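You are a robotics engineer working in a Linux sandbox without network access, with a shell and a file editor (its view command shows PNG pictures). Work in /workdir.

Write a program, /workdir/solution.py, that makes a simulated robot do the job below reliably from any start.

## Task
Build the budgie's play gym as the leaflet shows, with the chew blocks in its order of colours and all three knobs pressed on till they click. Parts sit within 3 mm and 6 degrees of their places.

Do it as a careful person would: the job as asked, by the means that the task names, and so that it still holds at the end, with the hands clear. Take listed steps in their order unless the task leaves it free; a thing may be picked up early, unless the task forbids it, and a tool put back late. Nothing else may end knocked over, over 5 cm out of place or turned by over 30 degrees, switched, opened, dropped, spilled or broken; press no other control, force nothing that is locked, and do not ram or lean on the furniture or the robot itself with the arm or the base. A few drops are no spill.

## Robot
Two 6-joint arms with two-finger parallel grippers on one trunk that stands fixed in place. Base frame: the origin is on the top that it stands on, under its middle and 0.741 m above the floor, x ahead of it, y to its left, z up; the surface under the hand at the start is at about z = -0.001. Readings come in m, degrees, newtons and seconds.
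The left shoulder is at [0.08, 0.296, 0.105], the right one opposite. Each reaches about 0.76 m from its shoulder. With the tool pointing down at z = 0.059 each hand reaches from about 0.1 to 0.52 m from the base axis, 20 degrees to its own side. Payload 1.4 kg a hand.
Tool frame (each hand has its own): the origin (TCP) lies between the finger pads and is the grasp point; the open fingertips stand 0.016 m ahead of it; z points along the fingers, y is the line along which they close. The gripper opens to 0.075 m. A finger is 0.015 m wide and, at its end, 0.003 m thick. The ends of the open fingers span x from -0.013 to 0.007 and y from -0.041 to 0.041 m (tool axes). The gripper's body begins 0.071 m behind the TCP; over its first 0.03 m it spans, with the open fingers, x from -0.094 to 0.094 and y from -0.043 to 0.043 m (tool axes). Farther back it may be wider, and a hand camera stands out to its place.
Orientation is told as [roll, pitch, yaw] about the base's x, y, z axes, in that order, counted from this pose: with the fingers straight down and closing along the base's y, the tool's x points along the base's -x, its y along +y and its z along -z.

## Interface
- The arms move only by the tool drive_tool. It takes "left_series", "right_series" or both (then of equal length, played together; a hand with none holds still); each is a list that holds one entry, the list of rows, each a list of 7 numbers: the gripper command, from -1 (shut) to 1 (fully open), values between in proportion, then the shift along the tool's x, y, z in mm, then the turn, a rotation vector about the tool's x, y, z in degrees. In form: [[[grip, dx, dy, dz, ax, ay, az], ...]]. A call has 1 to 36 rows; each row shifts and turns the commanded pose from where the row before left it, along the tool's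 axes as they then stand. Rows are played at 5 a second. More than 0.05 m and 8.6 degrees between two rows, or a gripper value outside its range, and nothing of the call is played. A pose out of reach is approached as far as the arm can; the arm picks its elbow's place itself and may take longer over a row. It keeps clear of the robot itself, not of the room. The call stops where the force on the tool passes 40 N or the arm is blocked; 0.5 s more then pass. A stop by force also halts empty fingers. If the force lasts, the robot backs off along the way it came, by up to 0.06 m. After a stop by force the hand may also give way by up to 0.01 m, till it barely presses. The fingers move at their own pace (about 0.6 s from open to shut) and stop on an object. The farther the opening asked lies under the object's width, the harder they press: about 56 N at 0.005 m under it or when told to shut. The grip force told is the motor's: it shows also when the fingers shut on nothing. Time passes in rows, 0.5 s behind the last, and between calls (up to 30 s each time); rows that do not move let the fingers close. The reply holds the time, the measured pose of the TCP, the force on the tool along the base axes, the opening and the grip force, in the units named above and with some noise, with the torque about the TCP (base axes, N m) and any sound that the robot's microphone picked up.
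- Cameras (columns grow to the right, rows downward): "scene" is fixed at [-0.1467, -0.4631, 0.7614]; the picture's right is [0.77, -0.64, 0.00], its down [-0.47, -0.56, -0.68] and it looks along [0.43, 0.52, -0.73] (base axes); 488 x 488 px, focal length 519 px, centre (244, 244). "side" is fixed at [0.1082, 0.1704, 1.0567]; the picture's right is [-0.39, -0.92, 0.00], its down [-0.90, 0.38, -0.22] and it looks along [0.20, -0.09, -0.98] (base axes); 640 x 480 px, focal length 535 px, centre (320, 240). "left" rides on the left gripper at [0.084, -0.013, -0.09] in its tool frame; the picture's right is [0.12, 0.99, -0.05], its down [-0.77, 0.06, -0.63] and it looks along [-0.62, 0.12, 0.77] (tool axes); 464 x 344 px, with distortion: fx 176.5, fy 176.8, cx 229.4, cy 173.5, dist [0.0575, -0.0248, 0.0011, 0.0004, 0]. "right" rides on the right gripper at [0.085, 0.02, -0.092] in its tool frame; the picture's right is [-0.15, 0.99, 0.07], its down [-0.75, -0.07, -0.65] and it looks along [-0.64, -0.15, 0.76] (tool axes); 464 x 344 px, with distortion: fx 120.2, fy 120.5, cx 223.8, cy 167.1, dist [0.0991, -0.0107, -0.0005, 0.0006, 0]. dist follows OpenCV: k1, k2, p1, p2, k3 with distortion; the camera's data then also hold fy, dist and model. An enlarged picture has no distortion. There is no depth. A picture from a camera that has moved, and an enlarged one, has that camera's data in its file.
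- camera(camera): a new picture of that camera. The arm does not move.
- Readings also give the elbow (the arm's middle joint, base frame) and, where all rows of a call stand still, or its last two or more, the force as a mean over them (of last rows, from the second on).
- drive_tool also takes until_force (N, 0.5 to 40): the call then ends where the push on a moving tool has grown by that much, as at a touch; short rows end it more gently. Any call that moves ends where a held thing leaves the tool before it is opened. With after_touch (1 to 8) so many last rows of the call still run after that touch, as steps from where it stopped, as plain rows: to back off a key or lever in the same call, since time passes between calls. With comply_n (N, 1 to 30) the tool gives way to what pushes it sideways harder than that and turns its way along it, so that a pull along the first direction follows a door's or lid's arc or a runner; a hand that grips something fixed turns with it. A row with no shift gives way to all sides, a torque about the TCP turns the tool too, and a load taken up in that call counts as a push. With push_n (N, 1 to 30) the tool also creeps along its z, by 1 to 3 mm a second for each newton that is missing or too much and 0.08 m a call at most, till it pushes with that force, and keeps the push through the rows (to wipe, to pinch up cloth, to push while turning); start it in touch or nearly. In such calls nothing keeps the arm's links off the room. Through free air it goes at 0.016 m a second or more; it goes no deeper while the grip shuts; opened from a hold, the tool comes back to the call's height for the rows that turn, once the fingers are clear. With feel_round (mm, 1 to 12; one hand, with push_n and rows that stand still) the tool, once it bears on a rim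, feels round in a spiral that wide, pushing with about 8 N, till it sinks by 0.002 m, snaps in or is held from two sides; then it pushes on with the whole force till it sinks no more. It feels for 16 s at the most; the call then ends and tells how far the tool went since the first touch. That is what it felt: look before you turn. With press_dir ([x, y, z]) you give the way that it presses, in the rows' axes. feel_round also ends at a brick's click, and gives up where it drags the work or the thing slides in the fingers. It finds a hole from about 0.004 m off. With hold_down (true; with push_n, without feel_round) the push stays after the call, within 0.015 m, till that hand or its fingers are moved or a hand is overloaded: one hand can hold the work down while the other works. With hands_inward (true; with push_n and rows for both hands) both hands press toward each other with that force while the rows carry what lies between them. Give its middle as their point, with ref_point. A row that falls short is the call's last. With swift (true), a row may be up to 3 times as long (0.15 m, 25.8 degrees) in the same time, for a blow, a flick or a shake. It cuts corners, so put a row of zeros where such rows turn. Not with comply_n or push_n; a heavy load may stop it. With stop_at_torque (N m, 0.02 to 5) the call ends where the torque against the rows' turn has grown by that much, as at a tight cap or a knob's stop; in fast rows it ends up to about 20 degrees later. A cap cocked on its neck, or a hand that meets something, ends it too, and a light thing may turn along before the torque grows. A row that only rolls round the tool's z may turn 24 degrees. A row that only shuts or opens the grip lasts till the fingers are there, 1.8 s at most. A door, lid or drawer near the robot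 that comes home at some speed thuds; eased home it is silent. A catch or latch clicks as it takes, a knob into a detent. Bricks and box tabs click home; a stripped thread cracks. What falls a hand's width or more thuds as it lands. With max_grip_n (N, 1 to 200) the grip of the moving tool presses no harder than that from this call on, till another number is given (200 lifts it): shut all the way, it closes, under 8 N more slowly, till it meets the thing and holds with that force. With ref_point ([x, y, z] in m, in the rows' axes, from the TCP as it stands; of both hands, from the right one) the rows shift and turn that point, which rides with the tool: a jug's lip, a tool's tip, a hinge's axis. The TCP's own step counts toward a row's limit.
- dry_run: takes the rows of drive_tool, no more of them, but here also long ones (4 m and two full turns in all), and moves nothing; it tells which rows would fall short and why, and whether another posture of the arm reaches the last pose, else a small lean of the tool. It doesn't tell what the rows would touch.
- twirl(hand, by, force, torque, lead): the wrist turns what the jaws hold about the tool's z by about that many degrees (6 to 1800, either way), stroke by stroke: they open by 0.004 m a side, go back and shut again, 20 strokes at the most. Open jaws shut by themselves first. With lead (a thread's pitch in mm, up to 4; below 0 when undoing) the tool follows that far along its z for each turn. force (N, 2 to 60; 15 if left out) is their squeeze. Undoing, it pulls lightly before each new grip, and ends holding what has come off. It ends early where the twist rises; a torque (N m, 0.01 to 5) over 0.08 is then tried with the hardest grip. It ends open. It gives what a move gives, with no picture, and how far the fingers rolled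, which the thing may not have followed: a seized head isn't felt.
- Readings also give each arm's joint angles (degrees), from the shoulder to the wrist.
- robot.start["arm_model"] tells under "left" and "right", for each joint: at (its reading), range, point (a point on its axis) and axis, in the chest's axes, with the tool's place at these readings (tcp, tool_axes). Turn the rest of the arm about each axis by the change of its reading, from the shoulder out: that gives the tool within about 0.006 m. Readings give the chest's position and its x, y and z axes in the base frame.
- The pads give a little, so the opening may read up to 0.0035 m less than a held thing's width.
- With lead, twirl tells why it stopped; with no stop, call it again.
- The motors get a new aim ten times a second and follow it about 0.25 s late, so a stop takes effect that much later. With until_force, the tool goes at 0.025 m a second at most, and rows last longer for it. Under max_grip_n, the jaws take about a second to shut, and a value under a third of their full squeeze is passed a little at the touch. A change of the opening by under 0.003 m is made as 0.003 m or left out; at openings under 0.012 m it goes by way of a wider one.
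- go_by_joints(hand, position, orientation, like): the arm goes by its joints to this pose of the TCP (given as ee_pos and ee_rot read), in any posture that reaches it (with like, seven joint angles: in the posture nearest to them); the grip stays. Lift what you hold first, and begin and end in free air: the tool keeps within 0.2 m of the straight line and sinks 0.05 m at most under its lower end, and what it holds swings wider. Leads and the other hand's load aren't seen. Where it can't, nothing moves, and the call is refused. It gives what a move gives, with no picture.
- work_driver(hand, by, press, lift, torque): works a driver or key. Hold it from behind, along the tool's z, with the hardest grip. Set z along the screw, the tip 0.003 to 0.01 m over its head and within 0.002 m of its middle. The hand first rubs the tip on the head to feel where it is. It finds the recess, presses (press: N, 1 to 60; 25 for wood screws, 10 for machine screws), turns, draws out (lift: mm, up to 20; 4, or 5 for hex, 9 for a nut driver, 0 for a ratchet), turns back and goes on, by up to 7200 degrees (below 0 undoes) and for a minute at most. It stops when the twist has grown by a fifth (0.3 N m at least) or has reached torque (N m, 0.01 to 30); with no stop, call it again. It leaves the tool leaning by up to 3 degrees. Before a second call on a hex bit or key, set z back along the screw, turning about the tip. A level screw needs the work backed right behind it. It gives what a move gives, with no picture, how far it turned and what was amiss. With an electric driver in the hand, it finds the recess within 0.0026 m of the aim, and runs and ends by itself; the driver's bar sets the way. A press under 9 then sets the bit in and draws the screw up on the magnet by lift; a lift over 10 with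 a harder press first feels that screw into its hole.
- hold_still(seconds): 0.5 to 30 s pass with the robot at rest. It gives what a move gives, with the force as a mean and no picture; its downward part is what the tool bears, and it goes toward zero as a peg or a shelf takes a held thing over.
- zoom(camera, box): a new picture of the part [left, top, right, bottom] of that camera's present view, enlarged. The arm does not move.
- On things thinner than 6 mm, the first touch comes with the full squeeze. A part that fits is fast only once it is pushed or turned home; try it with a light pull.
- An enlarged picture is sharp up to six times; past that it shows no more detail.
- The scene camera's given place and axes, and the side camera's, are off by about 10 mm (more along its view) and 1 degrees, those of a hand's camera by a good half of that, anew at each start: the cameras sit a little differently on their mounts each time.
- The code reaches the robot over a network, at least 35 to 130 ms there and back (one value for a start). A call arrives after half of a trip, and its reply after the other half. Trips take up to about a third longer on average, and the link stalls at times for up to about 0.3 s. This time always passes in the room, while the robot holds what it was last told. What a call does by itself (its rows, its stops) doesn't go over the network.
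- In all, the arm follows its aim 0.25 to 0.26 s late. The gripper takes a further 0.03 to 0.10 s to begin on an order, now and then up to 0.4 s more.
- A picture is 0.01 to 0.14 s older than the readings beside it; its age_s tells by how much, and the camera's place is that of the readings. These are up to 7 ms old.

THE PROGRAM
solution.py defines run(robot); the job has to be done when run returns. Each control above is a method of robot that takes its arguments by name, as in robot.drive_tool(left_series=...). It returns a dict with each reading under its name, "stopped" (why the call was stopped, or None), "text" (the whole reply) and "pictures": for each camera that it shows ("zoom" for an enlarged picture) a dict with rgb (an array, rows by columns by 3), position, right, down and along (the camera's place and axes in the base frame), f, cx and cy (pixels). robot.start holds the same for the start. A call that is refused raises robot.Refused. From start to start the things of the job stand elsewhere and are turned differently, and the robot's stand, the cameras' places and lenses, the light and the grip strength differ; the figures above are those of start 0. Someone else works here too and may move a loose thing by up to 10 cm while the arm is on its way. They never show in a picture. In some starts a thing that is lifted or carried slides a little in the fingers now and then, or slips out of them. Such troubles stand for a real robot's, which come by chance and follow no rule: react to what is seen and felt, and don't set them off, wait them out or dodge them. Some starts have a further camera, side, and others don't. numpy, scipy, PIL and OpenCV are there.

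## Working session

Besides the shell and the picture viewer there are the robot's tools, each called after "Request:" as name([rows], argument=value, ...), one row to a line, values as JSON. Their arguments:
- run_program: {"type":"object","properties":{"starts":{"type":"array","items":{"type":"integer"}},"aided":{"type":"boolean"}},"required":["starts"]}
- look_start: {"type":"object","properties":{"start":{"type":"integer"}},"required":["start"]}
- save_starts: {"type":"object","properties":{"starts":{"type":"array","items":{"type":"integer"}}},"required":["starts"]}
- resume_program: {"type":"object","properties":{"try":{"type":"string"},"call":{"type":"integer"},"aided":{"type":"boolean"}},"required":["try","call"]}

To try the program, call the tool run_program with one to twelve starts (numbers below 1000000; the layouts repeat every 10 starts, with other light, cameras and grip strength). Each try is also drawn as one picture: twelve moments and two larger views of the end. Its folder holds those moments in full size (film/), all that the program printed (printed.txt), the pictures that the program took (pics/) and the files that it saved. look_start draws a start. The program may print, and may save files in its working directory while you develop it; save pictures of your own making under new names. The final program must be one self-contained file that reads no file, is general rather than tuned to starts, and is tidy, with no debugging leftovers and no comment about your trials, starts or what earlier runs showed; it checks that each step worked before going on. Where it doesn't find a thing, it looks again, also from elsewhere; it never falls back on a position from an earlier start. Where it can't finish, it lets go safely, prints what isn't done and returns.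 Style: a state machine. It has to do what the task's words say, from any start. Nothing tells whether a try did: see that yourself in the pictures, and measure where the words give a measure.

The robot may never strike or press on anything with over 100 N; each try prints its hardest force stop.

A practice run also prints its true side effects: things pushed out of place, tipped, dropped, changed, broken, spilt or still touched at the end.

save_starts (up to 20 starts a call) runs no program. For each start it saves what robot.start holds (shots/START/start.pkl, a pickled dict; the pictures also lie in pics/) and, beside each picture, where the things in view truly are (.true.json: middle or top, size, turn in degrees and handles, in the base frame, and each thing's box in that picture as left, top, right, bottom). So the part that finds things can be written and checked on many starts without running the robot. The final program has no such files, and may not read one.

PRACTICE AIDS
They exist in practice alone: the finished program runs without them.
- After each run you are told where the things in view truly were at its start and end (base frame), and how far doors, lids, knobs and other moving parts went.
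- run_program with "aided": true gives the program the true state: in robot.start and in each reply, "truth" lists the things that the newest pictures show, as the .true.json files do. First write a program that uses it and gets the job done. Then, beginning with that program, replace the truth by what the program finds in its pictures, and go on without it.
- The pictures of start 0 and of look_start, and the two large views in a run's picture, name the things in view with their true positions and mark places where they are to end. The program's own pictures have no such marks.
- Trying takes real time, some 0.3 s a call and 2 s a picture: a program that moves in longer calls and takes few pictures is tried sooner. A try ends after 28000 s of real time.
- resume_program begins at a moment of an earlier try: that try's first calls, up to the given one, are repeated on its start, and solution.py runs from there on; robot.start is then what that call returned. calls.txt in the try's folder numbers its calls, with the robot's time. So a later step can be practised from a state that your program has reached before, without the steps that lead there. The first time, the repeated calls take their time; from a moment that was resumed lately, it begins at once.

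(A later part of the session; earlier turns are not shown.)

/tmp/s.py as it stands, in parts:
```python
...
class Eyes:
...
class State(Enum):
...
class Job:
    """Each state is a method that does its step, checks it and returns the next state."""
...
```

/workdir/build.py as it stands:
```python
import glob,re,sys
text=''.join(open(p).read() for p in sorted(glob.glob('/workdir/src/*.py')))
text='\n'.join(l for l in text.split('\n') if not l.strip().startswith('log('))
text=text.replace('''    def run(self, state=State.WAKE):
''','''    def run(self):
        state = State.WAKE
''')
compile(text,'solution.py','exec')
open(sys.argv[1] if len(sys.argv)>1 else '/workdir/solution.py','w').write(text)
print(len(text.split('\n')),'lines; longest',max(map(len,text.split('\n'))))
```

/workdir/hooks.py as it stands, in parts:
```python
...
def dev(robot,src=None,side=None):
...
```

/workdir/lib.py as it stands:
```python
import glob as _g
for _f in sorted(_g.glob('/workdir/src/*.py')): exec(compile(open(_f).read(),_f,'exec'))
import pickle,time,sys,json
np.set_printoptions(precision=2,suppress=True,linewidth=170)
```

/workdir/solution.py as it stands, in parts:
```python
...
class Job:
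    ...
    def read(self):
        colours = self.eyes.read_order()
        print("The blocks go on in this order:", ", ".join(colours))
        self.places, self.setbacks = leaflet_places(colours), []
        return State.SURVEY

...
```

```bash
cd /workdir && cat src/h_eyes.py src/d_rig.py
```

```text
# ---------------------------------------------------------------- finding things

CUBE = corners((-1, 1), (-1, 1), (-1, 1))
FOUND = 0.62  # the share of its outline that a thing must show
STEEP = 0.48  # the sine of the flattest line of sight along which a part is looked for
FOUND_BY_NAME = {"board": 0.76, "rack": 0.4, "leaflet": 0.7}
# Where each of the two steps with blocks shows its lower and its upper block on the page: in its list and in its picture.
PRINTED_BLOCKS = ((((191, 260), (185.5, 225.5)), ((163.5, 260), (185.5, 238))),
                  (((-132.5, 172), (-138, 140.5)), ((-160, 172), (-138, 152.5))))


def within_reach(points, reach=0.7):
    return (points[..., 0] > -0.06) & (np.hypot(points[..., 0] - 0.06, np.abs(points[..., 1]) - 0.3) < reach)


class Eyes:
    def __init__(self, robot, world):
        self.robot, self.world, self.rig, self.arms = robot, world, world.rig, world.arms
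        self.lenses = robot.start["pictures"]
        self.fixed = [camera for camera in FIXED_CAMERAS if camera in self.lenses]
        self.frames = {camera: Frame(None) for camera in self.lenses}
        self.palettes = {camera: palette_of(picture) for camera, picture in self.lenses.items()}
        self.rack_known, self.page_size = False, 1.0

    def start_afresh(self):
        """Forgets the calibration and all that was found by it."""
        self.rig.reset()
        self.rack_known = False
        for thing in self.world.things:
            thing.T, thing.base, thing.seat = None, None, None

    def fixed_pose(self, camera):
        return self.rig.true_pose(camera, camera_pose(self.lenses[camera]))

    def raw_pixels(self, camera, seen):
        """Where points, given in a camera's frame, lie in its plain picture, from 0 to 1."""
        lens = self.lenses[camera]
        flat = seen[..., :2] / np.maximum(seen[..., 2:], norm(seen[..., :2])[..., None] / 2.2)
        k1, k2 = lens.get("dist", (0, 0))[:2]
        square = (flat ** 2).sum(-1, keepdims=True)
        return (flat * np.maximum(1 + k1 * square + k2 * square ** 2, 0.85) * lens["f"] + [lens["cx"], lens["cy"]]) / lens["rgb"].shape[1::-1]

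    def snap(self, camera, points=None, pad=0.0):
        """A new picture, enlarged to the points with so much room around them."""
        frame, arm, size = self.frames[camera], self.arms.get(camera), self.lenses[camera]["rgb"].shape[1::-1]
        frame.T, mount = (arm.T, arm.mount) if arm else (self.fixed_pose(camera), UPRIGHT)
        middle, half = np.full(2, 0.5), 0.5
        if points is not None:
            around = (np.reshape(points, (-1, 1, 3)) + pad * unit(CUBE)).reshape(-1, 3)
            pixels = np.clip(self.raw_pixels(camera, apply(inverse(frame.T @ mount), around)), 0, 1)
            half = max(np.ptp(pixels, axis=0).max() / 2, 1 / 12)
            middle = np.clip((pixels.min(0) + pixels.max(0)) / 2, half, 1 - half)
        box = np.rint(np.r_[(middle - half) * size, (middle + half) * size]).astype(int)
        picture = self.robot.zoom(camera=camera, box=box.tolist())["pictures"]["zoom"]
        if arm:
            arm.reading = joints_for(camera, camera_pose(picture) @ inverse(arm.told_mount))
            frame.T = arm.T
        blockers = [body for other in self.arms.values() for body in (other.gripper(other.T) if other is arm else other.bodies())]
        return View(picture, self.palettes[camera], frame, mount, blockers + FIXTURES)

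    def sighting_poses(self, arm, points, normal=Z, count=1500):
        """Free postures of an arm, and how well its camera would see each point of a surface from each."""
        low, high = np.array([[-100, -45, 55, 30, -35, -80], [100, 45, 150, 84, 35, 80]]) * DEG
        q = CHANCE.uniform(low, high, (8 * count, 6))
        T = tool_pose(arm.hand, q)
        q = q[(T[:, 2, 2] < -0.7) & (T[:, 2, 3] > 0.09) & (T[:, 2, 3] < 0.32) & (T[:, 0, 3] > 0.03) & (np.abs(T[:, 1, 3]) < 0.5)][:count]
        cameras = tool_pose(arm.hand, q) @ arm.mount
        seen = apply(inverse(cameras), points)
        shown = (np.abs(self.raw_pixels(arm.hand, seen) - 0.5) < 0.44).all(-1) & (seen[..., 1] < 0.02 * seen[..., 2])
        sight = shown * np.minimum(0.36 / norm(seen), 1) ** 2 * np.clip(unit(cameras[:, None, :3, 3] - points) @ normal / 0.65, 0, 1) ** 2
        useful = np.argsort(-sight.sum(1))[:count // 2]
        gaps, heights = self.world.gaps(arm, q[useful], arm.width, self.world.surroundings(arm), True)
        free = useful[(gaps > 0.035) & (heights > 0.08)]
        return q[free], sight[free]

    def face(self, points, weights=None, normal=Z):
        """Takes a hand's camera to where it sees most of the points, and returns that camera."""
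        weights, offers = np.ones(len(points)) if weights is None else weights, []
        for arm in [arm for arm in self.arms.values() if not arm.held]:
            postures, sight = self.sighting_poses(arm, points, normal)
            ease = 1 / (1 + 0.3 * norm((postures - arm.q) * JOINT_REACH))
            for i in np.argsort(-sight @ weights * ease)[:60:5]:
                eye = (tool_pose(arm.hand, postures[i]) @ arm.mount)[:3, 3]
                hidden = hidden_by(self.world.standing() + FIXTURES, eye, points + 0.01 * unit(eye - points))
                offers.append((sight[i] * ~hidden @ weights * ease[i], arm, postures[i]))
        if not offers:
            raise Setback("no hand's camera can get a view")
        _, arm, q = max(offers, key=lambda offer: offer[0])
        self.world.go(arm, q)
        return arm.hand

    def spots(self, view, thing, on_board):
        """Places where the picture shows a patch of the thing's colour and size that nothing known accounts for."""
        mask, eye, board = view.mask(thing.colour or "wood").copy(), view.T[:3, 3], self.world.board
        rows, columns = mask.nonzero()
        height = apply(thing.kind.rests[0], thing.kind.anchor)[2]
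        ground = view.on_level(np.c_[columns, rows], self.rig.table + min(height, 0.02))
        known = self.world.standing([thing] if thing.colour in ("wood", "rack", None) else [thing, board])
        taken = ~within_reach(ground, 0.7 if thing in self.world.parts else 0.8)
        taken[~taken] = hidden_by(known + view.blockers, eye, ground[~taken], extra=5 * MM)
        mask[rows[taken], columns[taken]] = 0
        _, _, stats, middles = cv2.connectedComponentsWithStats(cv2.morphologyEx(mask, cv2.MORPH_CLOSE, np.ones((3, 3), np.uint8)))
        areas, places = stats[1:, cv2.CC_STAT_AREA], view.on_level(middles[1:], self.rig.table + height)
        sizes = np.log(areas * (apply(inverse(view.T), places)[:, 2] / view.f) ** 2 * (unit(places - eye) @ view.T[:3, 2]) / thing.kind.patch)
        likely = (sizes > -1.9) & (sizes < 1.3) & (areas > 8) & (unit(eye - places)[:, 2] > STEEP * (thing in self.world.parts))
        for i in [i for i in np.argsort(np.abs(sizes)) if likely[i]][:6]:
            raised = view.on_level(middles[1 + i], self.rig.table + board.shape.high[2] + height) - height * Z
            if on_board and board.shape.distance(apply(inverse(board.T), raised)) < 4 * MM:
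                yield raised
            yield places[i] - height * Z

    def proof_needed(self, thing, others):
        """The share of its outline that a thing must show to count as found at its pose."""
        twins = [other for other in others if (other.name, other.colour) == (thing.name, thing.colour)]
        if any(norm(twin.middle - thing.middle) < 0.016 for twin in twins) or thing in self.world.parts and clearance(thing.middle, others) < 0:
            return 1
        misses = sum(norm(point - thing.middle) < 0.03 for point in thing.missed_at)
        return FOUND_BY_NAME.get(thing.name, FOUND + 0.07 * min(misses, 2))

    def identify(self, camera, thing, spot, rests):
        """Fits the thing in every turn near a spot. It stays in the best, if that is good enough."""
        view = self.snap(camera, spot, norm(thing.kind.mark.points - thing.kind.anchor).max() + 0.03)
        ray, unsure = unit(spot - view.T[:3, 3]), 1 if self.rig.sightings else 8
        yaws = np.arctan2(ray[1], ray[0]) + np.linspace(-1.2, 1.2, 12) if thing is self.world.leaflet else np.arange(12) * 30 * DEG
        others, best = self.world.standing(), (-1, None)
        mark = Body("mark", thing.kind.mark, UPRIGHT, thing.colour or "wood")
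        for rest in rests:
            level = inverse(rest) @ pose(apply(rest, thing.kind.anchor))
            sway = (unsure ** 0.5 / 2,) * 2
            wide, close = leeway(np.r_[1, 1, 0] * (2 + 130 * mark.shape.radius), (*sway, 11), level), leeway(3, (*sway, 3), level)
            turned = [pose(spot, yaw * Z) @ rest for yaw in yaws]
            for starts in (turned[:6], turned[6:], None):
                if starts is None:
                    middle = apply(best[1], thing.shape.middle)
                    starts = [pose(middle, np.pi * Z) @ shifted(best[1], -middle)]
                search([(view, mark)], mark, starts, wide / (1 if len(starts) > 1 else 3), others, depth=3 * unsure * MM * ray)
                close[:3, 2] = 4 * unsure * MM * ray @ mark.T[:3, :3]
                share = Fit([(view, mark)], [Link(mark, close)], others).share(mark) * min(outline(view, mark, others).shown / 0.65, 1)
                best = max(best, (share, mark.T), key=lambda entry: entry[0])
                if best[0] > 0.85:
                    break
        thing.T = best[1]
        if best[0] <= self.proof_needed(thing, others):
            thing.T = None
        if thing.T is not None and thing is self.world.rack:
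            self.take_in_rack(self.snap(camera, [thing.middle, thing.middle + 0.1 * Z], 0.14))
        elif thing.T is not None and thing is self.world.leaflet:
            self.take_in_leaflet(self.snap(camera, thing.box))
        self.world.put(thing, thing.T)
        return thing.T is not None

    def take_in_leaflet(self, view):
        """Finds the sheet's size, and makes sure that it stands where one of its pictures was found."""
        leaflet, others, eye, best = self.world.leaflet, self.world.standing(), view.T[:3, 3], (0.6, None, 1.0)
        found, room = levelled(leaflet.T, self.rig.table), leeway((2, 2, 1), (0.3, 0.3, 3), pose(leaflet.kind.anchor))
        ray = apply(leaflet.T, leaflet.kind.anchor) - eye
        for size in np.arange(0.9, 1.11, 0.02) if -unit(ray) @ (found @ PAGE)[:3, 2] > 0.35 else ():
            leaflet.shape, anchor = Shape(leaflet_pieces(), size), apply(found, size * leaflet.kind.anchor)
            on_ray = eye + ray * (anchor[2] - eye[2]) / ray[2]
            search([(view, leaflet)], leaflet, [shifted(found, on_ray - anchor)], room, others, 200)
            share = Fit([(view, leaflet)], [Link(leaflet, 2 * room)], others, (0.2, 0.1, 0)).share(leaflet)
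            best = max(best, (share, leaflet.T, size), key=lambda entry: entry[0])
        _, leaflet.T, self.page_size = best
        leaflet.shape = Shape(leaflet_pieces(), self.page_size)

    def read_step(self, places):
        """How well each pair of colours, lower by upper, matches the four blocks printed in one step of the leaflet."""
        leaflet, (u, v) = self.world.leaflet, np.rint(np.mean(places, (0, 1))) - 45
        page = apply(leaflet.T, apply(PAGE, corners(u + np.arange(91), v + np.arange(91), [0])) * self.page_size * MM).reshape(91, 91, 3)
        view = self.snap(self.face(page[15::30, 15::30].reshape(-1, 3), normal=(leaflet.T @ PAGE)[:3, 2]), page[::90, ::90])
        masks = np.array([cv2.blur(sample(view.mask(colour), view.project(page)).astype(float), (9, 9)) for colour in BLOCK_COLOURS])
        lower, upper = (np.prod([masks[:, i - 20:i + 21, j - 20:j + 21] + 0.05 for i, j in np.rint(np.subtract(pair, (u, v))).astype(int)], 0)
                        for pair in places)
        return (lower[:, None] * upper).max((2, 3)) ** 0.25

    def read_order(self):
        """The blocks' colours from the bottom up."""
        orders, scores = np.array(list(itertools.permutations(range(4)))), 0
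        for _ in range(5):
            first, second = (self.read_step(places) for places in PRINTED_BLOCKS)
            scores += first[orders[:, 0], orders[:, 1]] + second[orders[:, 2], orders[:, 3]]
            log('READ',np.sort(first.ravel())[-2:],np.sort(second.ravel())[-2:],np.sort(scores)[-2:])
            if np.diff(np.sort(scores))[-1] > 0.18:
                return [BLOCK_COLOURS[i] for i in orders[scores.argmax()]]
        raise Setback("the leaflet's order of colours could not be read")

    def scan(self, camera, wanted, thorough=False):
        """Looks for the wanted things in one camera's present view, and returns that view."""
        view, absent = self.snap(camera), set()
        for thing in wanted:
            if thing.T is None and (thing.name, thing.colour) not in absent:
                spots = self.spots(view, thing, thorough and thing in self.world.parts)
                if not any(self.identify(camera, thing, spot, thing.kind.rests[:None if thorough else 1]) for spot in spots):
                    absent.add((thing.name, thing.colour))
        return view

    def find(self, wanted, near=None, thorough=False, looks=12):
        """Looks with the fixed cameras, then with the hands' from ever new places, till all wanted things are found."""
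        grid = corners(np.arange(0, 0.75, 0.05), np.arange(-0.8, 0.7, 0.05), [self.rig.table + 0.02])
        grid = grid[within_reach(grid)]
        hope = np.exp(-norm(grid - 0.3 * X) / 0.8) + (0 if near is None else 20 * np.exp(-(norm(grid - near) / 0.12) ** 2))
        fixed = [camera for camera in self.fixed if camera in self.rig.sightings or not self.rig.sightings]
        bystanders = [self.world.ball] if self.rig.sightings else []
        for look in range(-len(fixed), looks):
            if all(thing.T is not None for thing in wanted):
                break
            view = self.scan(fixed[look] if look < 0 else self.face(grid, hope), wanted + bystanders, thorough or look > 5)
            eye = view.T[:3, 3]
            plain = (unit(eye - grid)[:, 2] > STEEP + 0.04) & ~hidden_by(view.blockers + self.world.standing(), eye, grid, extra=0.012)
            hope *= np.where(view.inside(view.project(grid), 15), np.where(plain, 0.07, np.clip(1.6 * norm(eye - grid), 0.4, 1)), 1)
        return all(thing.T is not None for thing in wanted)

    def take_in_rack(self, view):
        """Finds which way round the rack stands and, the first time, which post is in which of its holes."""
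        world, rack = self.world, self.world.rack
        loads = [{part: part.seat.mean for part in world.riders(rack)}]
        if not self.rack_known:
            sides, tall, short = world.named("ladder side"), world.named("swing post"), world.named("chew post")
            seats = [pose(np.multiply(place, world.scale * MM)) for place in RACK_SLOTS + RACK_HOLES]
            loads = [dict(zip(sides + tall[:hole] + short + tall[hole:], seats)) for hole in range(3)]
        best = (FOUND, None, {})
        for rack.T, load in itertools.product(rack.T @ turns(Z, 4), loads):
            for part, seat in load.items():
                part.T = rack.T @ seat
            links = [Link(rack, leeway(4, (0.5, 0.5, 2)))] + [Link(part, leeway((0.8, 0.8, 0.3), 0.4), rack) for part in load]
            fit = Fit([(view, body) for body in (rack, *load)], links, world.standing(), (1.5, 0.5, 0))
            shares = [fit.share(body) for body in (rack, *load)]
            best = max(best, (0.7 * np.mean(shares) + 0.3 * min(shares), rack.T, load), key=lambda entry: entry[0])
        for part in loads[0]:
            part.T = None
        for part, seat in best[2].items():
            part.stall = Link(part, leeway((1.5, 1.5, 0.5), 1), rack, seat)
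            part.base, part.seat, self.rack_known = rack, part.stall, True
        world.put(rack, best[1])

    def choose_rest(self, arm):
        """Picks the resting posture in which an arm hides least of the gym from the fixed cameras."""
        board, q = self.world.board, np.array([posture(arm.hand, *rest) for rest in RESTS])
        points = apply(board.T, corners((-0.1, 0, 0.1), (-0.07, 0, 0.07), (0.03, 0.12)))
        hidden = [np.mean([hidden_by(arm.bodies(rest), self.fixed_pose(camera)[:3, 3], points) for camera in self.fixed]) for rest in q]
        cramped = self.world.gaps(arm, q, WIDE_OPEN, self.world.obstacles())[0] < 0.035
        self.world.rest[arm.hand] = q[np.argmin(hidden + 2 * cramped + 0.01 * np.arange(len(q)))]

    def calibrate_mount(self, arm):
        """Finds where the camera sits on the hand from how it sees the fingers."""
        camera, pairs = Frame(arm.told_mount), []
        for opening in (0.016, 0.04, WIDE_OPEN):
            arm.grip(opening)
            reach = arm.width / 2 + 0.025
            view = self.snap(arm.hand, apply(arm.T, corners((-0.03, 0.015), (-reach, reach), (-0.035, 0.03))))
            view.frame, view.mount, view.blockers = camera, UPRIGHT, arm.gripper(UPRIGHT)
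            pairs += [(view, finger) for finger in view.blockers[:2]]
        search(pairs, camera, [camera.T], leeway(6, 0))
        fit = Fit(pairs, [Link(camera, leeway(30, 0.5), mean=arm.told_mount)], stages=(0.06, 0.03, 0.015, 0.005, 0))
        good = np.mean([fit.share(finger) for _, finger in pairs]) > FOUND
        arm.mount = camera.T if good else arm.mount
        return good

    def sight_board(self, camera):
        """Measures the board from where a camera now is, for the calibration, and tells whether it was seen."""
        board, arm = self.world.board, self.arms.get(camera)
        expected, view = board.T, self.snap(camera, board.box, 0.02 if camera in self.rig.sightings else 0.06)
        swings = [UPRIGHT, *(pose(turn=T[:3, 0] * 5 * DEG) for T in turns(Z, 6) if arm and camera not in self.rig.sightings)]
        starts = view.T @ np.array(swings) @ inverse(view.mount)
        search([(view, board)], view.frame, starts, leeway((8, 8, 14), (1.7, 1.7, 3) if arm else 1.2, view.mount), self.world.standing(), 1000)
        if arm:
            view.blockers += arm.gripper(view.frame.T)
        fit = Fit([(view, board)], [Link(board, leeway(30, 10))], self.world.standing(), (0.2, 0.1, 0.05, 0.02, 0))
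        good = fit.share(board) > FOUND_BY_NAME["board"] and fit.doubt(board, board.shape.middle) < (2 if arm else 4) * MM
        if good:
            told = arm.reading if arm else camera_pose(self.lenses[camera])
            self.rig.add(camera, told, view.frame.T, board.T, fit.covariance, self.world.scale, view.mount[:3, 3])
        board.T = expected
        for thing in self.world.standing() if good else ():
            thing.T = self.rig.board @ inverse(expected) @ thing.T
        return fit.share(board) > FOUND

    def follow_board(self, camera):
        """Notes where on the table a fixed camera now sees the board, which may have been moved."""
        board, others = self.world.board, self.world.standing([self.world.board])
        seen, starts = Body(board.name, board.shape, UPRIGHT, board.colour), [levelled(board.T, self.rig.table), self.rig.board]
        pairs = [(self.snap(camera, board.box, 0.04), seen)]
        search(pairs, seen, starts, leeway((8, 8, 0), (0, 0, 2)), others)
        if Fit(pairs, [Link(seen, leeway((5, 5, 0.01), (0.01, 0.01, 2)))], others, (0.5, 0.2, 0.1, 0)).share(seen) > FOUND:
            self.rig.board = seen.T

    def calibrate_arm(self, arm, count=6):
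        """Sights the board from postures that differ as much as they can, and tells whether it stayed in one place meanwhile."""
        board = self.world.board
        postures, sight = self.sighting_poses(arm, (board.box[1::2] + board.middle) / 2, count=3000)
        postures = postures[np.argsort(-sight.sum(1))[:max(len(postures) // 3, 20)]]
        visited = [told for told, *_ in self.rig.sightings.get(arm.hand, [])] + [arm.q]
        chosen, seen = [], 0
        for _ in range(count):
            chosen.append(postures[norm(postures[:, None] - np.array(visited + chosen)).min(1).argmax()])
        while chosen:
            self.world.go(arm, chosen.pop(norm((np.array(chosen) - arm.q) * JOINT_REACH).argmin()))
            seen += self.sight_board(arm.hand)
        log('  calibrated',seen,self.rig.strays())
        return seen > 1 and self.rig.strays() < 2


# ---------------------------------------------------------------- calibration

FIXED_CAMERAS = ("scene", "side")
ARM_ERRORS = np.r_[spread(3, 0.4), spread(1.5, 0.3), np.full(6, 2 * DEG), np.array([0.1, 0.1, 0.1, 1, 1.5, 1]) * DEG,
                   np.array([0.1, 0.1, 0.1, 0.3, 0.5, 0.3]) * DEG]


class Rig:
    """The errors of the arms' readings and of the cameras' places, the table's height and the kit's size,
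    as far as sightings of the board tell them."""

    SPREADS = {"left": ARM_ERRORS, "right": ARM_ERRORS, "scene": spread([10, 10, 20], 1), "side": spread([10, 10, 20], 1),
               "stand": [DEG, DEG], "scale": [0.05], "board": [1, 1, 0.008, 10]}

    def __init__(self):
        self.reset()

    def reset(self):
        self.known = {name: np.zeros(len(values)) for name, values in self.SPREADS.items()}
        self.sightings = {}

    @property
    def scale(self):
        return 1 + self.known["scale"][0]

    @property
    def table(self):
        return self.known["board"][2] - 0.003

    @property
    def board(self):
        x, y, _, yaw = self.known["board"]
        return pose((x, y, self.table), yaw * Z)

    @board.setter
    def board(self, T):
        self.known["board"][[0, 1, 3]] = *T[:2, 3], np.arctan2(T[1, 0], T[0, 0])

    def true_pose(self, camera, told):
        """Where a tool is, given its joints' readings, or a fixed camera, given its stated pose."""
        errors = self.known[camera].reshape(-1, 6)
        if camera in FIXED_CAMERAS:
            return told @ pose(*errors.reshape(2, 3))
        foot, tool, zero, bend, play = errors
        load = weight_torques(camera, told)
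        joints = told + zero + bend * load + play * np.tanh(load / 0.03)
        stand = pose(foot[:3], foot[3:] + np.r_[self.known["stand"], 0])
        return stand @ tool_pose(camera, joints) @ pose(tool[:3], tool[3:])

    def readings(self, hand, q, rounds=3):
        """What the joints read when they truly stand at q."""
        told = q
        for _ in range(rounds):
            told = told + wrap(q - joints_for(hand, self.true_pose(hand, told)))
        return told

    def add(self, camera, told, frame, board, covariance, scale, eye):
        """Notes that a board of that scale lay at `board` as seen from the tool or fixed camera at `frame`,
        whose lens sits at `eye`, and fits all errors anew."""
        if not self.sightings:
            self.board = board
        seen = inverse(frame) @ board
        weight = inverse(np.linalg.cholesky(covariance + leeway(0.5, 0.12) ** 2))
        self.sightings.setdefault(camera, []).append((told, seen, weight, scale, eye))
        self.solve()

    def stacked(self, camera):
        """For each of a camera's sightings: the board as seen, the viewer's stand on the board as now known, and the weight."""
        told, seen, weight, scale, eye = (np.array(column) for column in zip(*self.sightings[camera]))
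        seen[:, :3, 3] = eye + (seen[:, :3, 3] - eye) * (self.scale / scale)[:, None]
        return seen, inverse(self.board) @ self.true_pose(camera, told), weight

    def solve(self):
        spreads = np.concatenate(list(self.SPREADS.values()))
        cuts = np.cumsum([len(values) for values in self.SPREADS.values()])[:-1]

        def misses(x):
            self.known = dict(zip(self.SPREADS, np.split(x * spreads, cuts)))
            parts = [x]
            for seen, stand, weight in map(self.stacked, self.sightings):
                miss = np.einsum("nij,nj->ni", weight, twist(seen @ stand))
                parts.append((miss / (1 + (miss ** 2).sum(1, keepdims=True) / 25) ** 0.3).ravel())
            return np.concatenate(parts)

        start = np.concatenate(list(self.known.values())) / spreads
        misses(least_squares(misses, start, x_scale="jac", max_nfev=4).x)

    def strays(self):
        """How many of the sightings show the board somewhere else than the rest do."""
        return sum((norm(twist(stand @ seen) * [1, 1, 0, 0, 0, 0.1]) > 5 * MM).sum() for seen, stand, _ in map(self.stacked, self.sightings))
```

```bash
cd /workdir && cat > names.py <<'E'
import ast,builtins,symtable,collections,re
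src=open('/workdir/solution.py').read()
tree=ast.parse(src)
top=symtable.symtable(src,'s','exec')
defined={s.get_name() for s in top.get_symbols() if s.is_assigned() or s.is_imported() or s.is_namespace()}
def walk(t):
    for s in t.get_symbols():
        if s.is_global() and s.is_referenced() and s.get_name() not in defined and not hasattr(builtins,s.get_name()): print('UNDEFINED',s.get_name(),'in',t.get_name())
    if t.get_type()=='function':
        free=set()
        def fr(c):
            for ch in c.get_children():
                if ch.get_type()=='function': free.update(ch.get_frees())
                fr(ch)
        fr(t)
        for s in t.get_symbols():
            if s.is_local() and not s.is_referenced() and s.get_name() not in free and s.get_name() not in('_','self','.0'): print('unused local',s.get_name(),'in',t.get_name(),t.get_lineno())
    for c in t.get_children(): walk(c)
walk(top)
words=collections.Counter(re.findall(r'[A-Za-z_]\w*',src))
for n in sorted(defined):
    if words[n]<2: print('unused global',n)
attrs=collections.Counter(n.attr for n in ast.walk(tree) if isinstance(n,ast.Attribute) and isinstance(n.ctx,ast.Load))
for c in [n for n in ast.walk(tree) if isinstance(n,ast.ClassDef)]:
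    for f in c.body:
        if isinstance(f,ast.FunctionDef) and not f.name.startswith('__') and not attrs[f.name] and c.name!='Job': print('unused method',c.name,f.name)
for n in ast.walk(tree):
    if isinstance(n,ast.Attribute) and isinstance(n.ctx,ast.Store) and not attrs[n.attr]: print('unused attr',n.attr,n.lineno)
E
python3 names.py; cat hooks.py | head -80
```

```text
unused local flat in distance 322
unused local there in side_pieces 380
unused local path in swing_pieces 426
unused local side in hand_balls 449
unused local edges in edge_gaps 569
unused local slant in edge_gaps 569
unused local doubt in __init__ 664
unused local stage in __init__ 664
unused local match in __init__ 664
unused local strides in paced 1037
unused local rows in lean 1053
unused local name in named 1235
unused local base in riders 1238
unused local away in standing 1248
unused local likely in spots 1436
unused local view in read_step 1510
unused local view in take_in_rack 1556
unused local sides in take_in_rack 1556
unused local tall in take_in_rack 1556
unused local short in take_in_rack 1556
unused local seats in take_in_rack 1556
unused local fit in take_in_rack 1556
unused local points in choose_rest 1579
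unused local fit in calibrate_mount 1587
unused local poses in lifts 1662
unused local goal in hooking_berth 1718
unused local to_hooks in hooking_berth 1718
unused local over_the_beam in hooking_berth 1718
unused local berth in table 1797
unused local slack in table 1797
unused local holds in table 1797
unused local widths in table 1797
unused local behind in shove 1835
unused local fit in missing 2005
unused local T in vantage 2048
unused local unseen in inspect 2603
unused local name in inspect 2603
import os
T0=time.time();LOG=[];NF=[0]
os.makedirs('fits',exist_ok=True)
def overlay(view,bodies,others=(),fit=None):
    im=view.rgb[:,:,::-1].copy()
    for b in bodies:
        if b.T is None: continue
        l=outline(view,b,others,count=160)
        for p in l.pixels: cv2.circle(im,tuple(np.rint(p*8).astype(int)),6,(255,255,0),-1,cv2.LINE_AA,3)
    return im
_fit=Fit.__init__
def fit_init(self,pairs,links,others=(),*a,**k):
    _fit(self,pairs,links,others,*a,**k)
    who=sys._getframe(1).f_code.co_name
    if who in('take_in_rack','take_in_leaflet','trace_swing','second_views'): return
    NF[0]+=1
    views=list(dict.fromkeys(v for v,b in pairs));bodies=list(dict.fromkeys(b for v,b in pairs))
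    txt=' '.join('%s%.0f'%(b.name.split()[-1][:2],100*self.share(b)) for b in bodies)
    if who=='identify' and self.share(bodies[0])<0.45: return
    log('  fit',NF[0],who,txt)
    for i,v in enumerate(views):
        im=overlay(v,[b for vv,b in pairs if vv is v],others)
        cv2.putText(im,'%d %s'%(NF[0],txt),(3,14),0,.45,(0,255,255),1)
        cv2.imwrite('fits/%04d_%d.jpg'%(NF[0],i),im,[cv2.IMWRITE_JPEG_QUALITY,88])
Fit.__init__=fit_init
LF=open('log.txt','w');CLK=[0,0]
FF=open('follow.txt','w')
def log(*a):
    if a[0] is None: return print(a[1],*['%.3f'%x for x in a[2:]],file=FF,flush=True)
    print('%4d %6.1f'%(CLK[1],CLK[0]),*a,file=LF,flush=True)
class Spy:
    def __init__(s,robot,side=True):
        s._r=robot;s.start=dict(robot.start);s.Refused=robot.Refused
        if not side: s.start['pictures']={k:v for k,v in s.start['pictures'].items() if k!='side'}
        s.truth=robot.start.get('truth')
    def __getattr__(s,n):
        def f(**k):
            r=getattr(s._r,n)(**k);CLK[1]+=1;CLK[0]=r.get('clock',CLK[0])
            if r.get('truth'): DEV['truth']=r['truth'];jumps(r['truth'])
            if 'heard' in r['text']: log('SOUND',r.get('heard'))
            if r.get('stopped'): log('STOPPED',r['stopped'])
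            return r
        return f
exec(open('/workdir/ckpt.py').read())
def CHECKPOINT(job,st):
    if st is State.CHOOSE:
        pickle.dump((state(job),DEV.get('truth'),CLK),open('ck%d.pkl'%CLK[1],'wb'));return 'ck%d'%CLK[1]
    return ''
NM={'play gym board':'board','top beam':'beam','yellow swing':'swing','ladder rung':'rung','treat cup':'cup'}
DEV={}
def TRUE(part):
    tr=DEV.get('truth');w=DEV['job'].world
    if not tr: return ''
    tb=[t for t in tr if t['name']=='play gym board']
    if not tb: return ''
    B=pose(tb[0]['centre'],Z*tb[0]['yaw']*DEG)@pose(-15*w.scale*MM*Z)
    mine=apply(inverse(w.board.T),part.middle)
    c=[(apply(inverse(B),t['centre'])-mine,t['tilt']) for t in tr if NM.get(t['name'],t['name'])==part.name or t['name']=='%s chew %s'%(part.colour,part.name)]
    if not c: return ''
    e,tilt=min(c,key=lambda e:norm(e[0]))
    return 'T%s %s'%((w.board.T[:3,:3]@e*1e3).round(0),tilt)

def dev(robot,src=None,side=None):
    n=int(os.getcwd().split('start')[-1])
    if src:
        st,_,clk=pickle.load(open('/workdir/runs/%s_start%d/%s.pkl'%(src[0],n,src[1] if isinstance(src[1],str) else 'ck%d'%src[1][n]),'rb'))
        CLK[1]=clk[1]
        spy=Spy(robot);spy.start['pictures']=st['lenses']
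        DEV['job']=job=restore(Job(spy),st);job.run(State.CHOOSE)
    else:
        DEV['job']=job=Job(Spy(robot,side=n%3==0 if side is None else side));job.run()

KN={}
def jumps(tr):
    job=DEV.get('job')
    if not job or not job.plan: return
    for t in tr:
        c=np.array(t['centre'])
        same=[p for p in job.world.things if NM.get(t['name'],t['name'])==p.name or t['name']=='%s chew %s'%(p.colour,p.name)]
        if not same or any(a.held in same for a in job.arms.values()): continue
```

```bash
cd /workdir && cat > solution.py <<'EOT'
exec(open('/workdir/lib.py').read());exec(open('/workdir/hooks.py').read())
_ca=Eyes.calibrate_arm;NCA=[0]
def ca(self,arm,count=6):
    r=_ca(self,arm,count);NCA[0]+=1
    return r and NCA[0]!=3
Eyes.calibrate_arm=ca
_fit2=Job.fit
def fit2(self):
    _fit2(self);return State.GIVE_UP
Job.fit=fit2
def run(robot): dev(robot)
EOT
```

```text
(no output)
```

Request:
run_program(starts=[204], aided=true)

```text
start 204: the program ran to its end; ended at 379 s after 256 calls; force stops 0; side effects: none; picture: runs/047_start204/film.png
truly, at the start (base frame, m): play gym board middle [0.36, 0.182, 0.009], turned -116.0 degrees; swing post middle [0.59, 0.502, 0.096], turned 13.0 degrees; swing post middle [0.564, 0.448, 0.096], turned 25.0 degrees; top beam middle [0.519, 0.202, 0.0], turned 85.0 degrees; yellow swing middle [0.359, -0.195, 0.003], turned -76.0 degrees; ladder side middle [0.514, 0.472, 0.048], turned 64.0 degrees; ladder side middle [0.469, 0.493, 0.048], turned 64.0 degrees; ladder rung middle [0.282, -0.005, 0.0], turned -97.0 degrees; ladder rung middle [0.256, -0.042, 0.0], turned -117.0 degrees; ladder rung middle [0.24, -0.089, 0.0], turned -95.0 degrees; chew post middle [0.538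, 0.394, 0.058], turned 115.0 degrees; blue chew block middle [0.443, -0.081, 0.003], turned -137.0 degrees; orange chew block middle [0.345, -0.081, 0.003], turned 157.0 degrees; green chew block middle [0.464, 0.083, 0.003], turned 153.0 degrees; pink chew block middle [0.501, -0.151, 0.003], turned 70.0 degrees; treat cup middle [0.134, 0.158, 0.011], turned -12.0 degrees
truly, at the end (base frame, m): play gym board middle [0.36, 0.182, 0.009], turned -116.0 degrees; swing post middle [0.59, 0.502, 0.096], turned 13.0 degrees; swing post middle [0.564, 0.448, 0.096], turned 25.0 degrees; top beam middle [0.519, 0.202, 0.0], turned 85.0 degrees; yellow swing middle [0.359, -0.195, 0.003], turned -76.0 degrees; ladder side middle [0.514, 0.472, 0.048], turned 64.0 degrees; ladder side middle [0.381, 0.233, 0.054], turned -116.0 degrees; ladder rung middle [0.282, -0.005, 0.0], turned -97.0 degrees; ladder rung middle [0.256, -0.042, 0.0], turned -117.0 degrees; ladder rung middle [0.24, -0.089, 0.0], turned -95.0 degrees; chew post middle [0.538, 0.394, 0.058], turned 115.0 degrees; blue chew block middle [0.443, -0.081, 0.003], turned -137.0 degrees; orange chew block middle [0.345, -0.081, 0.003], turned 157.0 degrees; green chew block middle [0.464, 0.083, 0.003], turned 153.0 degrees; pink chew block middle [0.501, -0.151, 0.003], turned 70.0 degrees; treat cup middle [0.134, 0.158, 0.011], turned -12.0 degrees
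CALIBRATE: the board is not where it was
The blocks go on in this order: blue, orange, green, pink
Not done: ladder side, rung, rung, rung, chew post, cup, block, block, block, block, purple knob, swing post, swing post, beam, red knob, red knob, swing
```

```bash
cd /workdir && python3 build.py && sed -n 1,40p solution.py && cat src/e_arm.py src/g_space.py
```

```text
2654 lines; longest 152
import itertools
from contextlib import suppress
from dataclasses import dataclass, field
from enum import Enum, auto

import cv2
import numpy as np
from scipy.optimize import least_squares
from scipy.spatial import ConvexHull
from scipy.spatial.transform import Rotation

MM = 1e-3
DEG = np.pi / 180
X, Y, Z = np.eye(3)
HANDS = ("left", "right")


# ---------------------------------------------------------------- poses

def norm(v):
    return np.linalg.norm(v, axis=-1)


def unit(v):
    v = np.asarray(v, float)
    return v / np.maximum(norm(v), 1e-12)[..., None]


def pose(shift=(0, 0, 0), turn=(0, 0, 0)):
    """4 x 4 pose from a position and a rotation vector."""
    T = np.eye(4)
    T[:3, :3] = cv2.Rodrigues(np.array(turn, float))[0]
    T[:3, 3] = shift
    return T


def nudges(twists):
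    """Poses from an array of (shift, rotation vector) rows."""
    T = np.tile(np.eye(4), (len(twists), 1, 1))
    T[:, :3, :3] = Rotation.from_rotvec(twists[:, 3:]).as_matrix()


# ---------------------------------------------------------------- moving an arm

WIDE_OPEN, FINGER_MARGIN = 0.075, 0.7 * MM
ROW_TIME = 0.2
DRAG_BY_LOAD = np.array([0.13, 0.13, 0.13, 0.3, 0.7, 0.7]) * DEG  # for each newton metre


class Setback(Exception):
    """Something did not go as planned; the state machine takes stock and tries again."""


class Lost(Setback):
    def __init__(self, thing):
        super().__init__(f"the {thing.name} is not where it was")
        self.thing = thing


class Arm:
    """One arm. Its poses and joint angles are true ones, unless they are called readings or commands."""

    def __init__(self, robot, hand, rig):
        self.robot, self.hand, self.rig = robot, hand, rig
        self.note(robot.start)
        self.command, self.adrift, self.opening = self.reading, True, WIDE_OPEN
        lens = robot.start["pictures"][hand]
        self.told_mount = inverse(tool_pose(hand, self.reading)) @ camera_pose(lens)
        self.mount, self.field_of_view = self.told_mount, np.array([lens["cx"], lens["cy"]]) / lens["f"]
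        self.drag, self.sag = np.array([0.3, 0.25, 0.25, 0.65, 0.6, 0.7]) * DEG, np.zeros(6)
        self.held, self.hold, self.first_hold = None, None, None

    def note(self, reply):
        T = pose(reply[f"{self.hand}_ee_pos"])
        T[:3, :3] = Rotation.from_euler("xyz", reply[f"{self.hand}_ee_rot"], degrees=True).as_matrix() * [-1, 1, -1]
        self.reading, self.width, self.reply = joints_for(self.hand, T), reply[f"{self.hand}_width"], reply

    @property
    def T(self):
        return self.rig.true_pose(self.hand, self.reading)

    @property
    def q(self):
        return joints_for(self.hand, self.T)

    @property
    def clicked(self):
        return any(sound in (self.reply.get("heard") or "") for sound in ("snap", "click"))

    def room(self, q):
        """How far the readings of the tightest joint are from the end of its range."""
        return joint_room(self.rig.readings(self.hand, q, 1))

    def gripper(self, T):
        """The fingers, then the rest of the gripper, with the tool at T."""
        return [Body("gripper", shapes[side], T @ pose(side * self.width / 2 * Y), margin=FINGER_MARGIN)
                for shapes in (FINGERS, SLIDES) for side in (1, -1)] + [Body("gripper", PALM, T, margin=3 * MM)]

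    def bodies(self, q=None):
        T, points, axes = arm_chain(self.hand, self.q if q is None else q)
        limbs = [Body("arm", limb, frame_from(points[k], axes[1], unit(points[k + 1] - points[k])), margin=8 * MM)
                 for k, limb in enumerate(LIMBS, 1)]
        motor = Body("arm", WRIST_MOTOR, frame_from(points[4], axes[1], -axes[4]), margin=4 * MM)
        return self.gripper(T) + limbs + [motor, Body("camera", CAMERA, T @ self.mount)]

    def balls(self, q, width, laden=False):
        """Centres and radii of balls that fill the hand, its load and the forearm, and their distances from the upper arm."""
        T, points, axes = arm_chain(self.hand, q)
        own = np.vstack([HAND_BALLS, [*apply(self.mount, -0.011 * Z), 0.022, 0]])
        if laden and self.held:
            own = np.vstack([own, np.pad(apply(self.hold, self.held.shape.skin), ((0, 0), (0, 2)))])
        centres = apply(T, own[:, :3]) + T[:, None, :3, 1] * (np.reshape(width, (-1, 1)) * own[:, 4])[..., None]
        shoulder, upper = points[:, 1:2], points[:, 2:3] - points[:, 1:2]
        along = np.clip(((centres - shoulder) * upper).sum(-1, keepdims=True) / UPPER_ARM ** 2, 0, 1)
        apart = norm(centres - shoulder - along * upper) - 0.057
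        forearm = points[:, 2:3] + np.linspace(0, 1, 6)[:, None] * (points[:, 3:4] - points[:, 2:3])
        wrist = points[:, 4:5] - np.array([[0], [0.04], [0.068]]) * axes[:, 4:5]
        return (np.concatenate([centres, forearm, wrist], 1), np.r_[own[:, 3], np.full(6, 0.05), 0.045, 0.04, 0.04],
                np.pad(apart, ((0, 0), (0, 9)), constant_values=1))

    def steps(self, path):
        """The tool's shift and turn from each set of joint angles to the next."""
        poses = tool_pose(self.hand, path)
        return twist(inverse(poses[:-1]) @ poses[1:])

    def anchor(self):
        """Commands the pose that is read. Rows count from the commanded pose, and after a halt that isn't known."""
        position, orientation, like = (self.reply[f"{self.hand}_{name}"] for name in ("ee_pos", "ee_rot", "joint angles"))
        with suppress(self.robot.Refused):
            self.note(self.reply)
            reply = self.robot.go_by_joints(hand=self.hand, position=position, orientation=orientation, like=like)
            self.command, self.adrift = self.reading, bool(reply["stopped"])
            self.note(reply)
        log('  anchor',self.adrift,(self.command-self.reading)/DEG)

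    def play(self, commands):
        """Sends a row for each set of commanded joint angles, or several where one would be too long."""
        if self.adrift:
            self.anchor()
        stops = np.vstack([self.command, within_range(commands)])
        cuts = 1 + (norm(self.steps(stops).reshape(-1, 2, 3)) / [0.047, 8.1 * DEG]).max(1).astype(int)
        commands = np.vstack([np.linspace(a, b, cut + 1)[1:] for a, b, cut in zip(stops, stops[1:], cuts)])
        rows = np.insert(self.steps(np.vstack([self.command, commands])) / spread(1, 1), 0, 2 * self.opening / WIDE_OPEN - 1, 1)
        for first in range(0, len(rows), 36):
            self.note(self.robot.drive_tool(**{f"{self.hand}_series": [rows[first:first + 36].tolist()]}))
            self.command = commands[:first + 36][-1]
            if self.held:
                self.held.T = self.T @ self.hold
            halt = self.reply["stopped"] or ("out of reach" in self.reply["text"] and "a pose was out of reach")
            if halt:
                log('HALT',[l for l in self.reply['text'].split('\n') if 'reach' in l],self.command/DEG,self.reading/DEG)
                self.command, self.adrift = self.reading, True
            if self.held and self.width < 4 * MM:
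                dropped, self.held = self.held, None
                raise Lost(dropped)
            if halt:
                raise Setback(halt)

    def slack(self, readings, ways):
        """How far the commands must lead the readings to overcome the joints' friction."""
        return self.sag + ways * (self.drag + DRAG_BY_LOAD * np.abs(weight_torques(self.hand, readings)))

    def commands_for(self, path):
        """Commands that take the joints along a path, and the way in which each joint moves last (0 if it stays)."""
        readings = self.rig.readings(self.hand, path)
        turning, way, ways = self.reading, np.zeros(6), []
        for reading in readings:
            way = np.where(np.abs(reading - turning) > 0.1 * DEG, np.sign(reading - turning), way)
            turning = np.where((reading - turning) * way > 0, reading, turning)
            ways.append(way)
        ways = np.array(ways)
        return np.where(ways != 0, readings + self.slack(readings, ways), self.command), way

    def follow(self, path):
        """Moves through free air along a path of joint angles, and learns the joints' friction from where they stop."""
        before = self.reading
        commands, way = self.commands_for(path)
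        self.play(np.vstack([commands, commands[-1]]))
        log(None,self.hand,*way,*weight_torques(self.hand,self.reading),*(self.command-self.reading)/DEG,*(self.reading-before)/DEG,*self.slack(self.reading,way)/DEG,*self.reading/DEG)
        miss = (self.command - self.reading - self.slack(self.reading, way)) * (np.abs(self.reading - before) > 1.5 * DEG)
        miss = np.clip(miss, -0.6 * DEG, 0.6 * DEG)
        self.sag, self.drag = self.sag + 0.15 * miss, np.maximum(self.drag + 0.15 * way * miss, 0)

    def flex(self, turn):
        """Turns the wrist's three joints by small angles. One that already lags far behind its command keeps that lag."""
        turn = np.r_[0, 0, 0, turn]
        way = np.sign(turn) * (np.abs(turn) > 0.07 * DEG)
        lead = way * np.maximum(way * self.slack(self.reading, 0.8 * way), way * (self.command - self.reading))
        self.play(np.tile(np.where(way != 0, self.reading + turn + lead, self.command), (2, 1)))

    def correct(self, T, miss, weights):
        """Undoes with the wrist a small miss of a frame T that rides on the hand, told along that frame's axes."""
        J = np.kron(np.eye(2), T[:3, :3].T) @ jacobian(self.hand, self.q, T[:3, 3])
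        self.flex(np.linalg.lstsq(J[:, 3:] * weights[:, None], -miss * weights, rcond=0.15)[0])

    def paced(self, path, speed):
        """Picks rows from a fine path so that the tool starts and stops gently. The speed may differ from step to step."""
        steps = self.steps(path)
        marks = np.r_[0, np.cumsum(np.maximum(norm(steps[:, :3]), 0.38 * norm(steps[:, 3:])) / speed + 1e-9)]
        count = int(np.ceil(marks[-1] / ROW_TIME + 1.7))
        strides = np.minimum(np.minimum(np.arange(1, count + 1) / 2, (np.arange(count, 0, -1) - 0.5) / 2.5), 1)
        return np.stack([np.interp(np.cumsum(strides) / strides.sum() * marks[-1], marks, joint) for joint in path.T], 1)

    def line(self, *poses):
        """A fine path of joint angles from here through the poses."""
        legs = [between(a, b, np.linspace(0, 1, 12)) for a, b in zip((self.T, *poses), poses)]
        return joints_for(self.hand, np.concatenate(legs))

    def glide(self, *poses, speed=0.06):
        self.follow(self.paced(self.line(*poses), speed))

    def lean(self, rest, point, forces, rows=2):
        """Presses with one force after another at a point of the tool, which rests at the commanded joints `rest`."""
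        stops = [self.command, *(rest + leaning_on(self.hand, self.q, point, force) for force in forces)]
        self.play(np.vstack([np.linspace(a, b, rows + 1)[1:] for a, b in zip(stops, stops[1:])]))

    def relax(self):
        """Stops pressing on whatever the tool touches."""
        for _ in range(1 + (np.abs(self.command - self.reading).max() > 4 * DEG)):
            self.play(np.linspace(self.command, self.reading + self.sag, 4)[1:])

    def grip(self, opening):
        self.opening = float(np.clip(opening, 0, WIDE_OPEN))
        self.play(self.command[None])


# ---------------------------------------------------------------- what stands where, and the ways between

UNSEEN = [Body("unseen", Shape([box_piece((x, 1000), (-1000, 1000), (-50, z))]), UPRIGHT)
          for x, z in ((-100, 70), (290, 115), (370, 215), (500, 290))]
FIXTURES = [Body("pole", POLE, UPRIGHT, margin=3 * MM)] + [Body("foot", ARM_FOOT, pose(ARM_BASE[hand])) for hand in HANDS]
JOINT_REACH = np.array([0.35, 0.35, 0.3, 0.22, 0.18, 0.1])
RESTS = [(bearing, *reach) for bearing in (30, 50, 70) for reach in ((0.18, 0.3, 42), (0.18, 0.22, 25), (0.28, 0.24, 25))]


def posture(hand, bearing, radius, height, lean):
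    """Joint angles for a tool that leans outward; the bearing counts away from the other arm."""
    base = pose(ARM_BASE[hand] * [1, 1, 0], np.sign(ARM_BASE[hand][1]) * bearing * DEG * Z)
    return joints_for(hand, base @ pose((radius, 0, height), (180 - lean) * DEG * Y))


def clearance(centres, obstacles, radii=0.0):
    """The gap between each ball or point and the nearest obstacle, up to 4 cm."""
    flat, radii = centres.reshape(-1, 3).T.copy(), np.broadcast_to(radii, centres.shape[:-1]).ravel()
    gaps, low, high = np.full(len(radii), 0.04), (flat - radii).min(1), (flat + radii).max(1)
    for body in obstacles:
        shape, middle = body.shape, body.middle
        if norm(np.clip(middle, low, high) - middle) < shape.radius + 0.05:
            local = body.T[:3, :3].T @ (flat - middle[:, None])
            near = np.flatnonzero((np.abs(local) - (shape.high - shape.middle + body.margin)[:, None]).max(0) - radii < gaps)
            if len(near):
                gaps[near] = np.minimum(gaps[near], shape.distance(local[:, near].T + shape.middle) - body.margin - radii[near])
    return gaps.reshape(centres.shape[:-1])


class World:
    def __init__(self, rig, arms):
        self.rig, self.arms = rig, arms
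        self.things = [Thing(name, colour) for name, colour in THINGS]
        self.board, self.rack, self.leaflet, self.ball, *self.parts = self.things
        self.rest = {hand: posture(hand, *RESTS[0]) for hand in HANDS}
        self.rescale()

    def rescale(self):
        """Gives the things the kit's size as now known."""
        kinds, self.scale = kit(self.rig.scale), self.rig.scale
        for thing in self.things:
            thing.kind, thing.shape = kinds[thing.name], kinds[thing.name].shape

    def on(self, base, *place):
        """The pose at a place on the board or rack, given in the kit's nominal millimetres."""
        return base.T @ pose(np.multiply(place, self.scale * MM))

    def named(self, name):
        return [part for part in self.parts if part.name == name]

    def riders(self, base):
        return [part for part in self.parts if part.base is base]

    def put(self, thing, T):
        """Gives a thing a new pose, or None if it is lost, and takes along all that it carries."""
        thing.T = T
        for part in self.parts:
            if part.seat and part.seat.parent is thing:
                self.put(part, None if T is None else T @ part.seat.mean)

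    def standing(self, but=()):
        """The things that are found and not in a hand."""
        away = [*but, *(arm.held for arm in self.arms.values())]
        return [thing for thing in self.things if thing.T is not None and thing not in away]

    def other(self, arm):
        return next(other for other in self.arms.values() if other is not arm)

    def obstacles(self, but=()):
        return self.standing(but) + FIXTURES + (UNSEEN if self.rack.T is None or self.leaflet.T is None else [])

    def surroundings(self, arm, but=()):
        """The obstacles for an arm while the other one rests."""
        return self.obstacles(but) + self.other(arm).bodies(self.rest[self.other(arm).hand])

    def gaps(self, arm, q, width, obstacles, laden=False):
        """For each set of joint angles, the hand's distance from the nearest obstacle and its height over the table.
        The robot keeps clear of itself by its readings, so near its own body those count as well."""
        centres, radii, apart = arm.balls(q, width, laden)
        from_foot = norm(centres - ARM_BASE[arm.hand] - 0.02 * Z) - 0.08
        gaps = np.minimum(np.minimum(apart, from_foot) - radii, clearance(centres, obstacles, radii)).min(1)
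        robot = FIXTURES + [Body("guard", shape, pose(ARM_BASE[owner.hand])) for shape, owner in ((FOOT_GUARD, arm), (SHOULDER_SWEEP, self.other(arm)))]
        near = clearance(centres, robot, radii).min(1) < 0.035
        if near.any():
            as_read, sizes, _ = arm.balls(self.rig.readings(arm.hand, q[near], 1), np.broadcast_to(width, len(q))[near])
            gaps[near] = np.minimum(gaps[near], clearance(as_read, robot, sizes).min(1) - 5 * MM)
        return gaps, (centres[..., 2] - radii).min(1) - self.rig.table

    def travel(self, arm, goal):
        """Takes an arm to the goal's joint angles, the more slowly the nearer it passes to things."""
        if norm((arm.q - goal) * JOINT_REACH) > 0.012:
            route = Route(self, arm, goal)
            path = route.plan()
            arm.follow(arm.paced(path, np.clip(0.04 + 6 * route.gaps(path[1:]).min(0), 0.05, 0.2)))

    def park(self, arm):
        self.travel(arm, self.rest[arm.hand])

    def go(self, arm, goal):
        self.park(self.other(arm))
        self.travel(arm, goal)


class Route:
    """A way for an arm that keeps clear of everything, the more so away from its ends."""

    def __init__(self, world, arm, goal):
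        self.world, self.arm, self.obstacles = world, arm, world.obstacles() + world.other(arm).bodies()
        self.ends, self.care = np.array([arm.q, goal]), 1.0
        self.end_gaps, self.least_room = self.gaps(self.ends), min(1.5 * DEG, *arm.room(self.ends) - 0.2 * DEG)

    def gaps(self, q):
        return np.array(self.world.gaps(self.arm, q, self.arm.width, self.obstacles, True))

    def stretch(self, start, end):
        """As much of the straight way between two sets of joint angles as is clear, and whether that is all of it."""
        q = np.linspace(start, end, 3 + int(norm((end - start) * JOINT_REACH) / 0.006))
        away = norm((q[:, None] - self.ends) * JOINT_REACH)
        needed = (self.end_gaps[:, None] - 1.5 * MM + self.care * (0.25 * self.care * away + 2 * away ** 2)).min(2)
        clear = (self.gaps(q) >= np.minimum(needed, self.care ** 0.4 * np.array([[0.025], [0.08]]))).all(0)
        clear = np.logical_and.accumulate((clear & (self.arm.room(q) > self.least_room))[1:])
        return q[:1 + clear.sum()], clear[-1]

    def explore(self):
        """Grows branches from both ends, mostly upward, till two of them meet."""
        trees = [[end[None]] for end in self.ends]
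        for step in range(400):
            side, width = step % 2, CHANCE.uniform(0.15, 1.2) ** 2
            centre = trees[side][CHANCE.integers(len(trees[side]))][-1]
            aim = centre + width * (CHANCE.normal(size=6) * 14 - [0, 14, 3, 0, 0, 0]) * DEG
            for tree in (trees[side], trees[1 - side]):
                branch = tree[norm((np.array([branch[-1] for branch in tree]) - aim) * JOINT_REACH).argmin()]
                shoot, whole = self.stretch(branch[-1], aim)
                if not whole and len(shoot) < 4:
                    break
                tree.append(np.vstack([branch, shoot[1:None if whole else -2]]))
                aim = tree[-1][-1]
            else:
                if whole:
                    return np.vstack([trees[0][-1], trees[1][-1][::-1]])
        return None

    def plan(self):
        """A fine path of joint angles from one end to the other."""
        for self.care in (1.0, 0.45, 0.12):
            path, whole = self.stretch(*self.ends)
            if whole:
                return path
            if (path := self.explore()) is not None:
                for _ in range(60):
                    first, last = np.sort(CHANCE.integers(-2, len(path) + 2, 2)).clip(0, len(path) - 1)
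                    short_cut, whole = self.stretch(path[first], path[last])
                    path = np.vstack([path[:first], short_cut, path[last + 1:]]) if whole and last > first + 3 else path
                return path
        raise Setback("there is no clear way for the arm")
```

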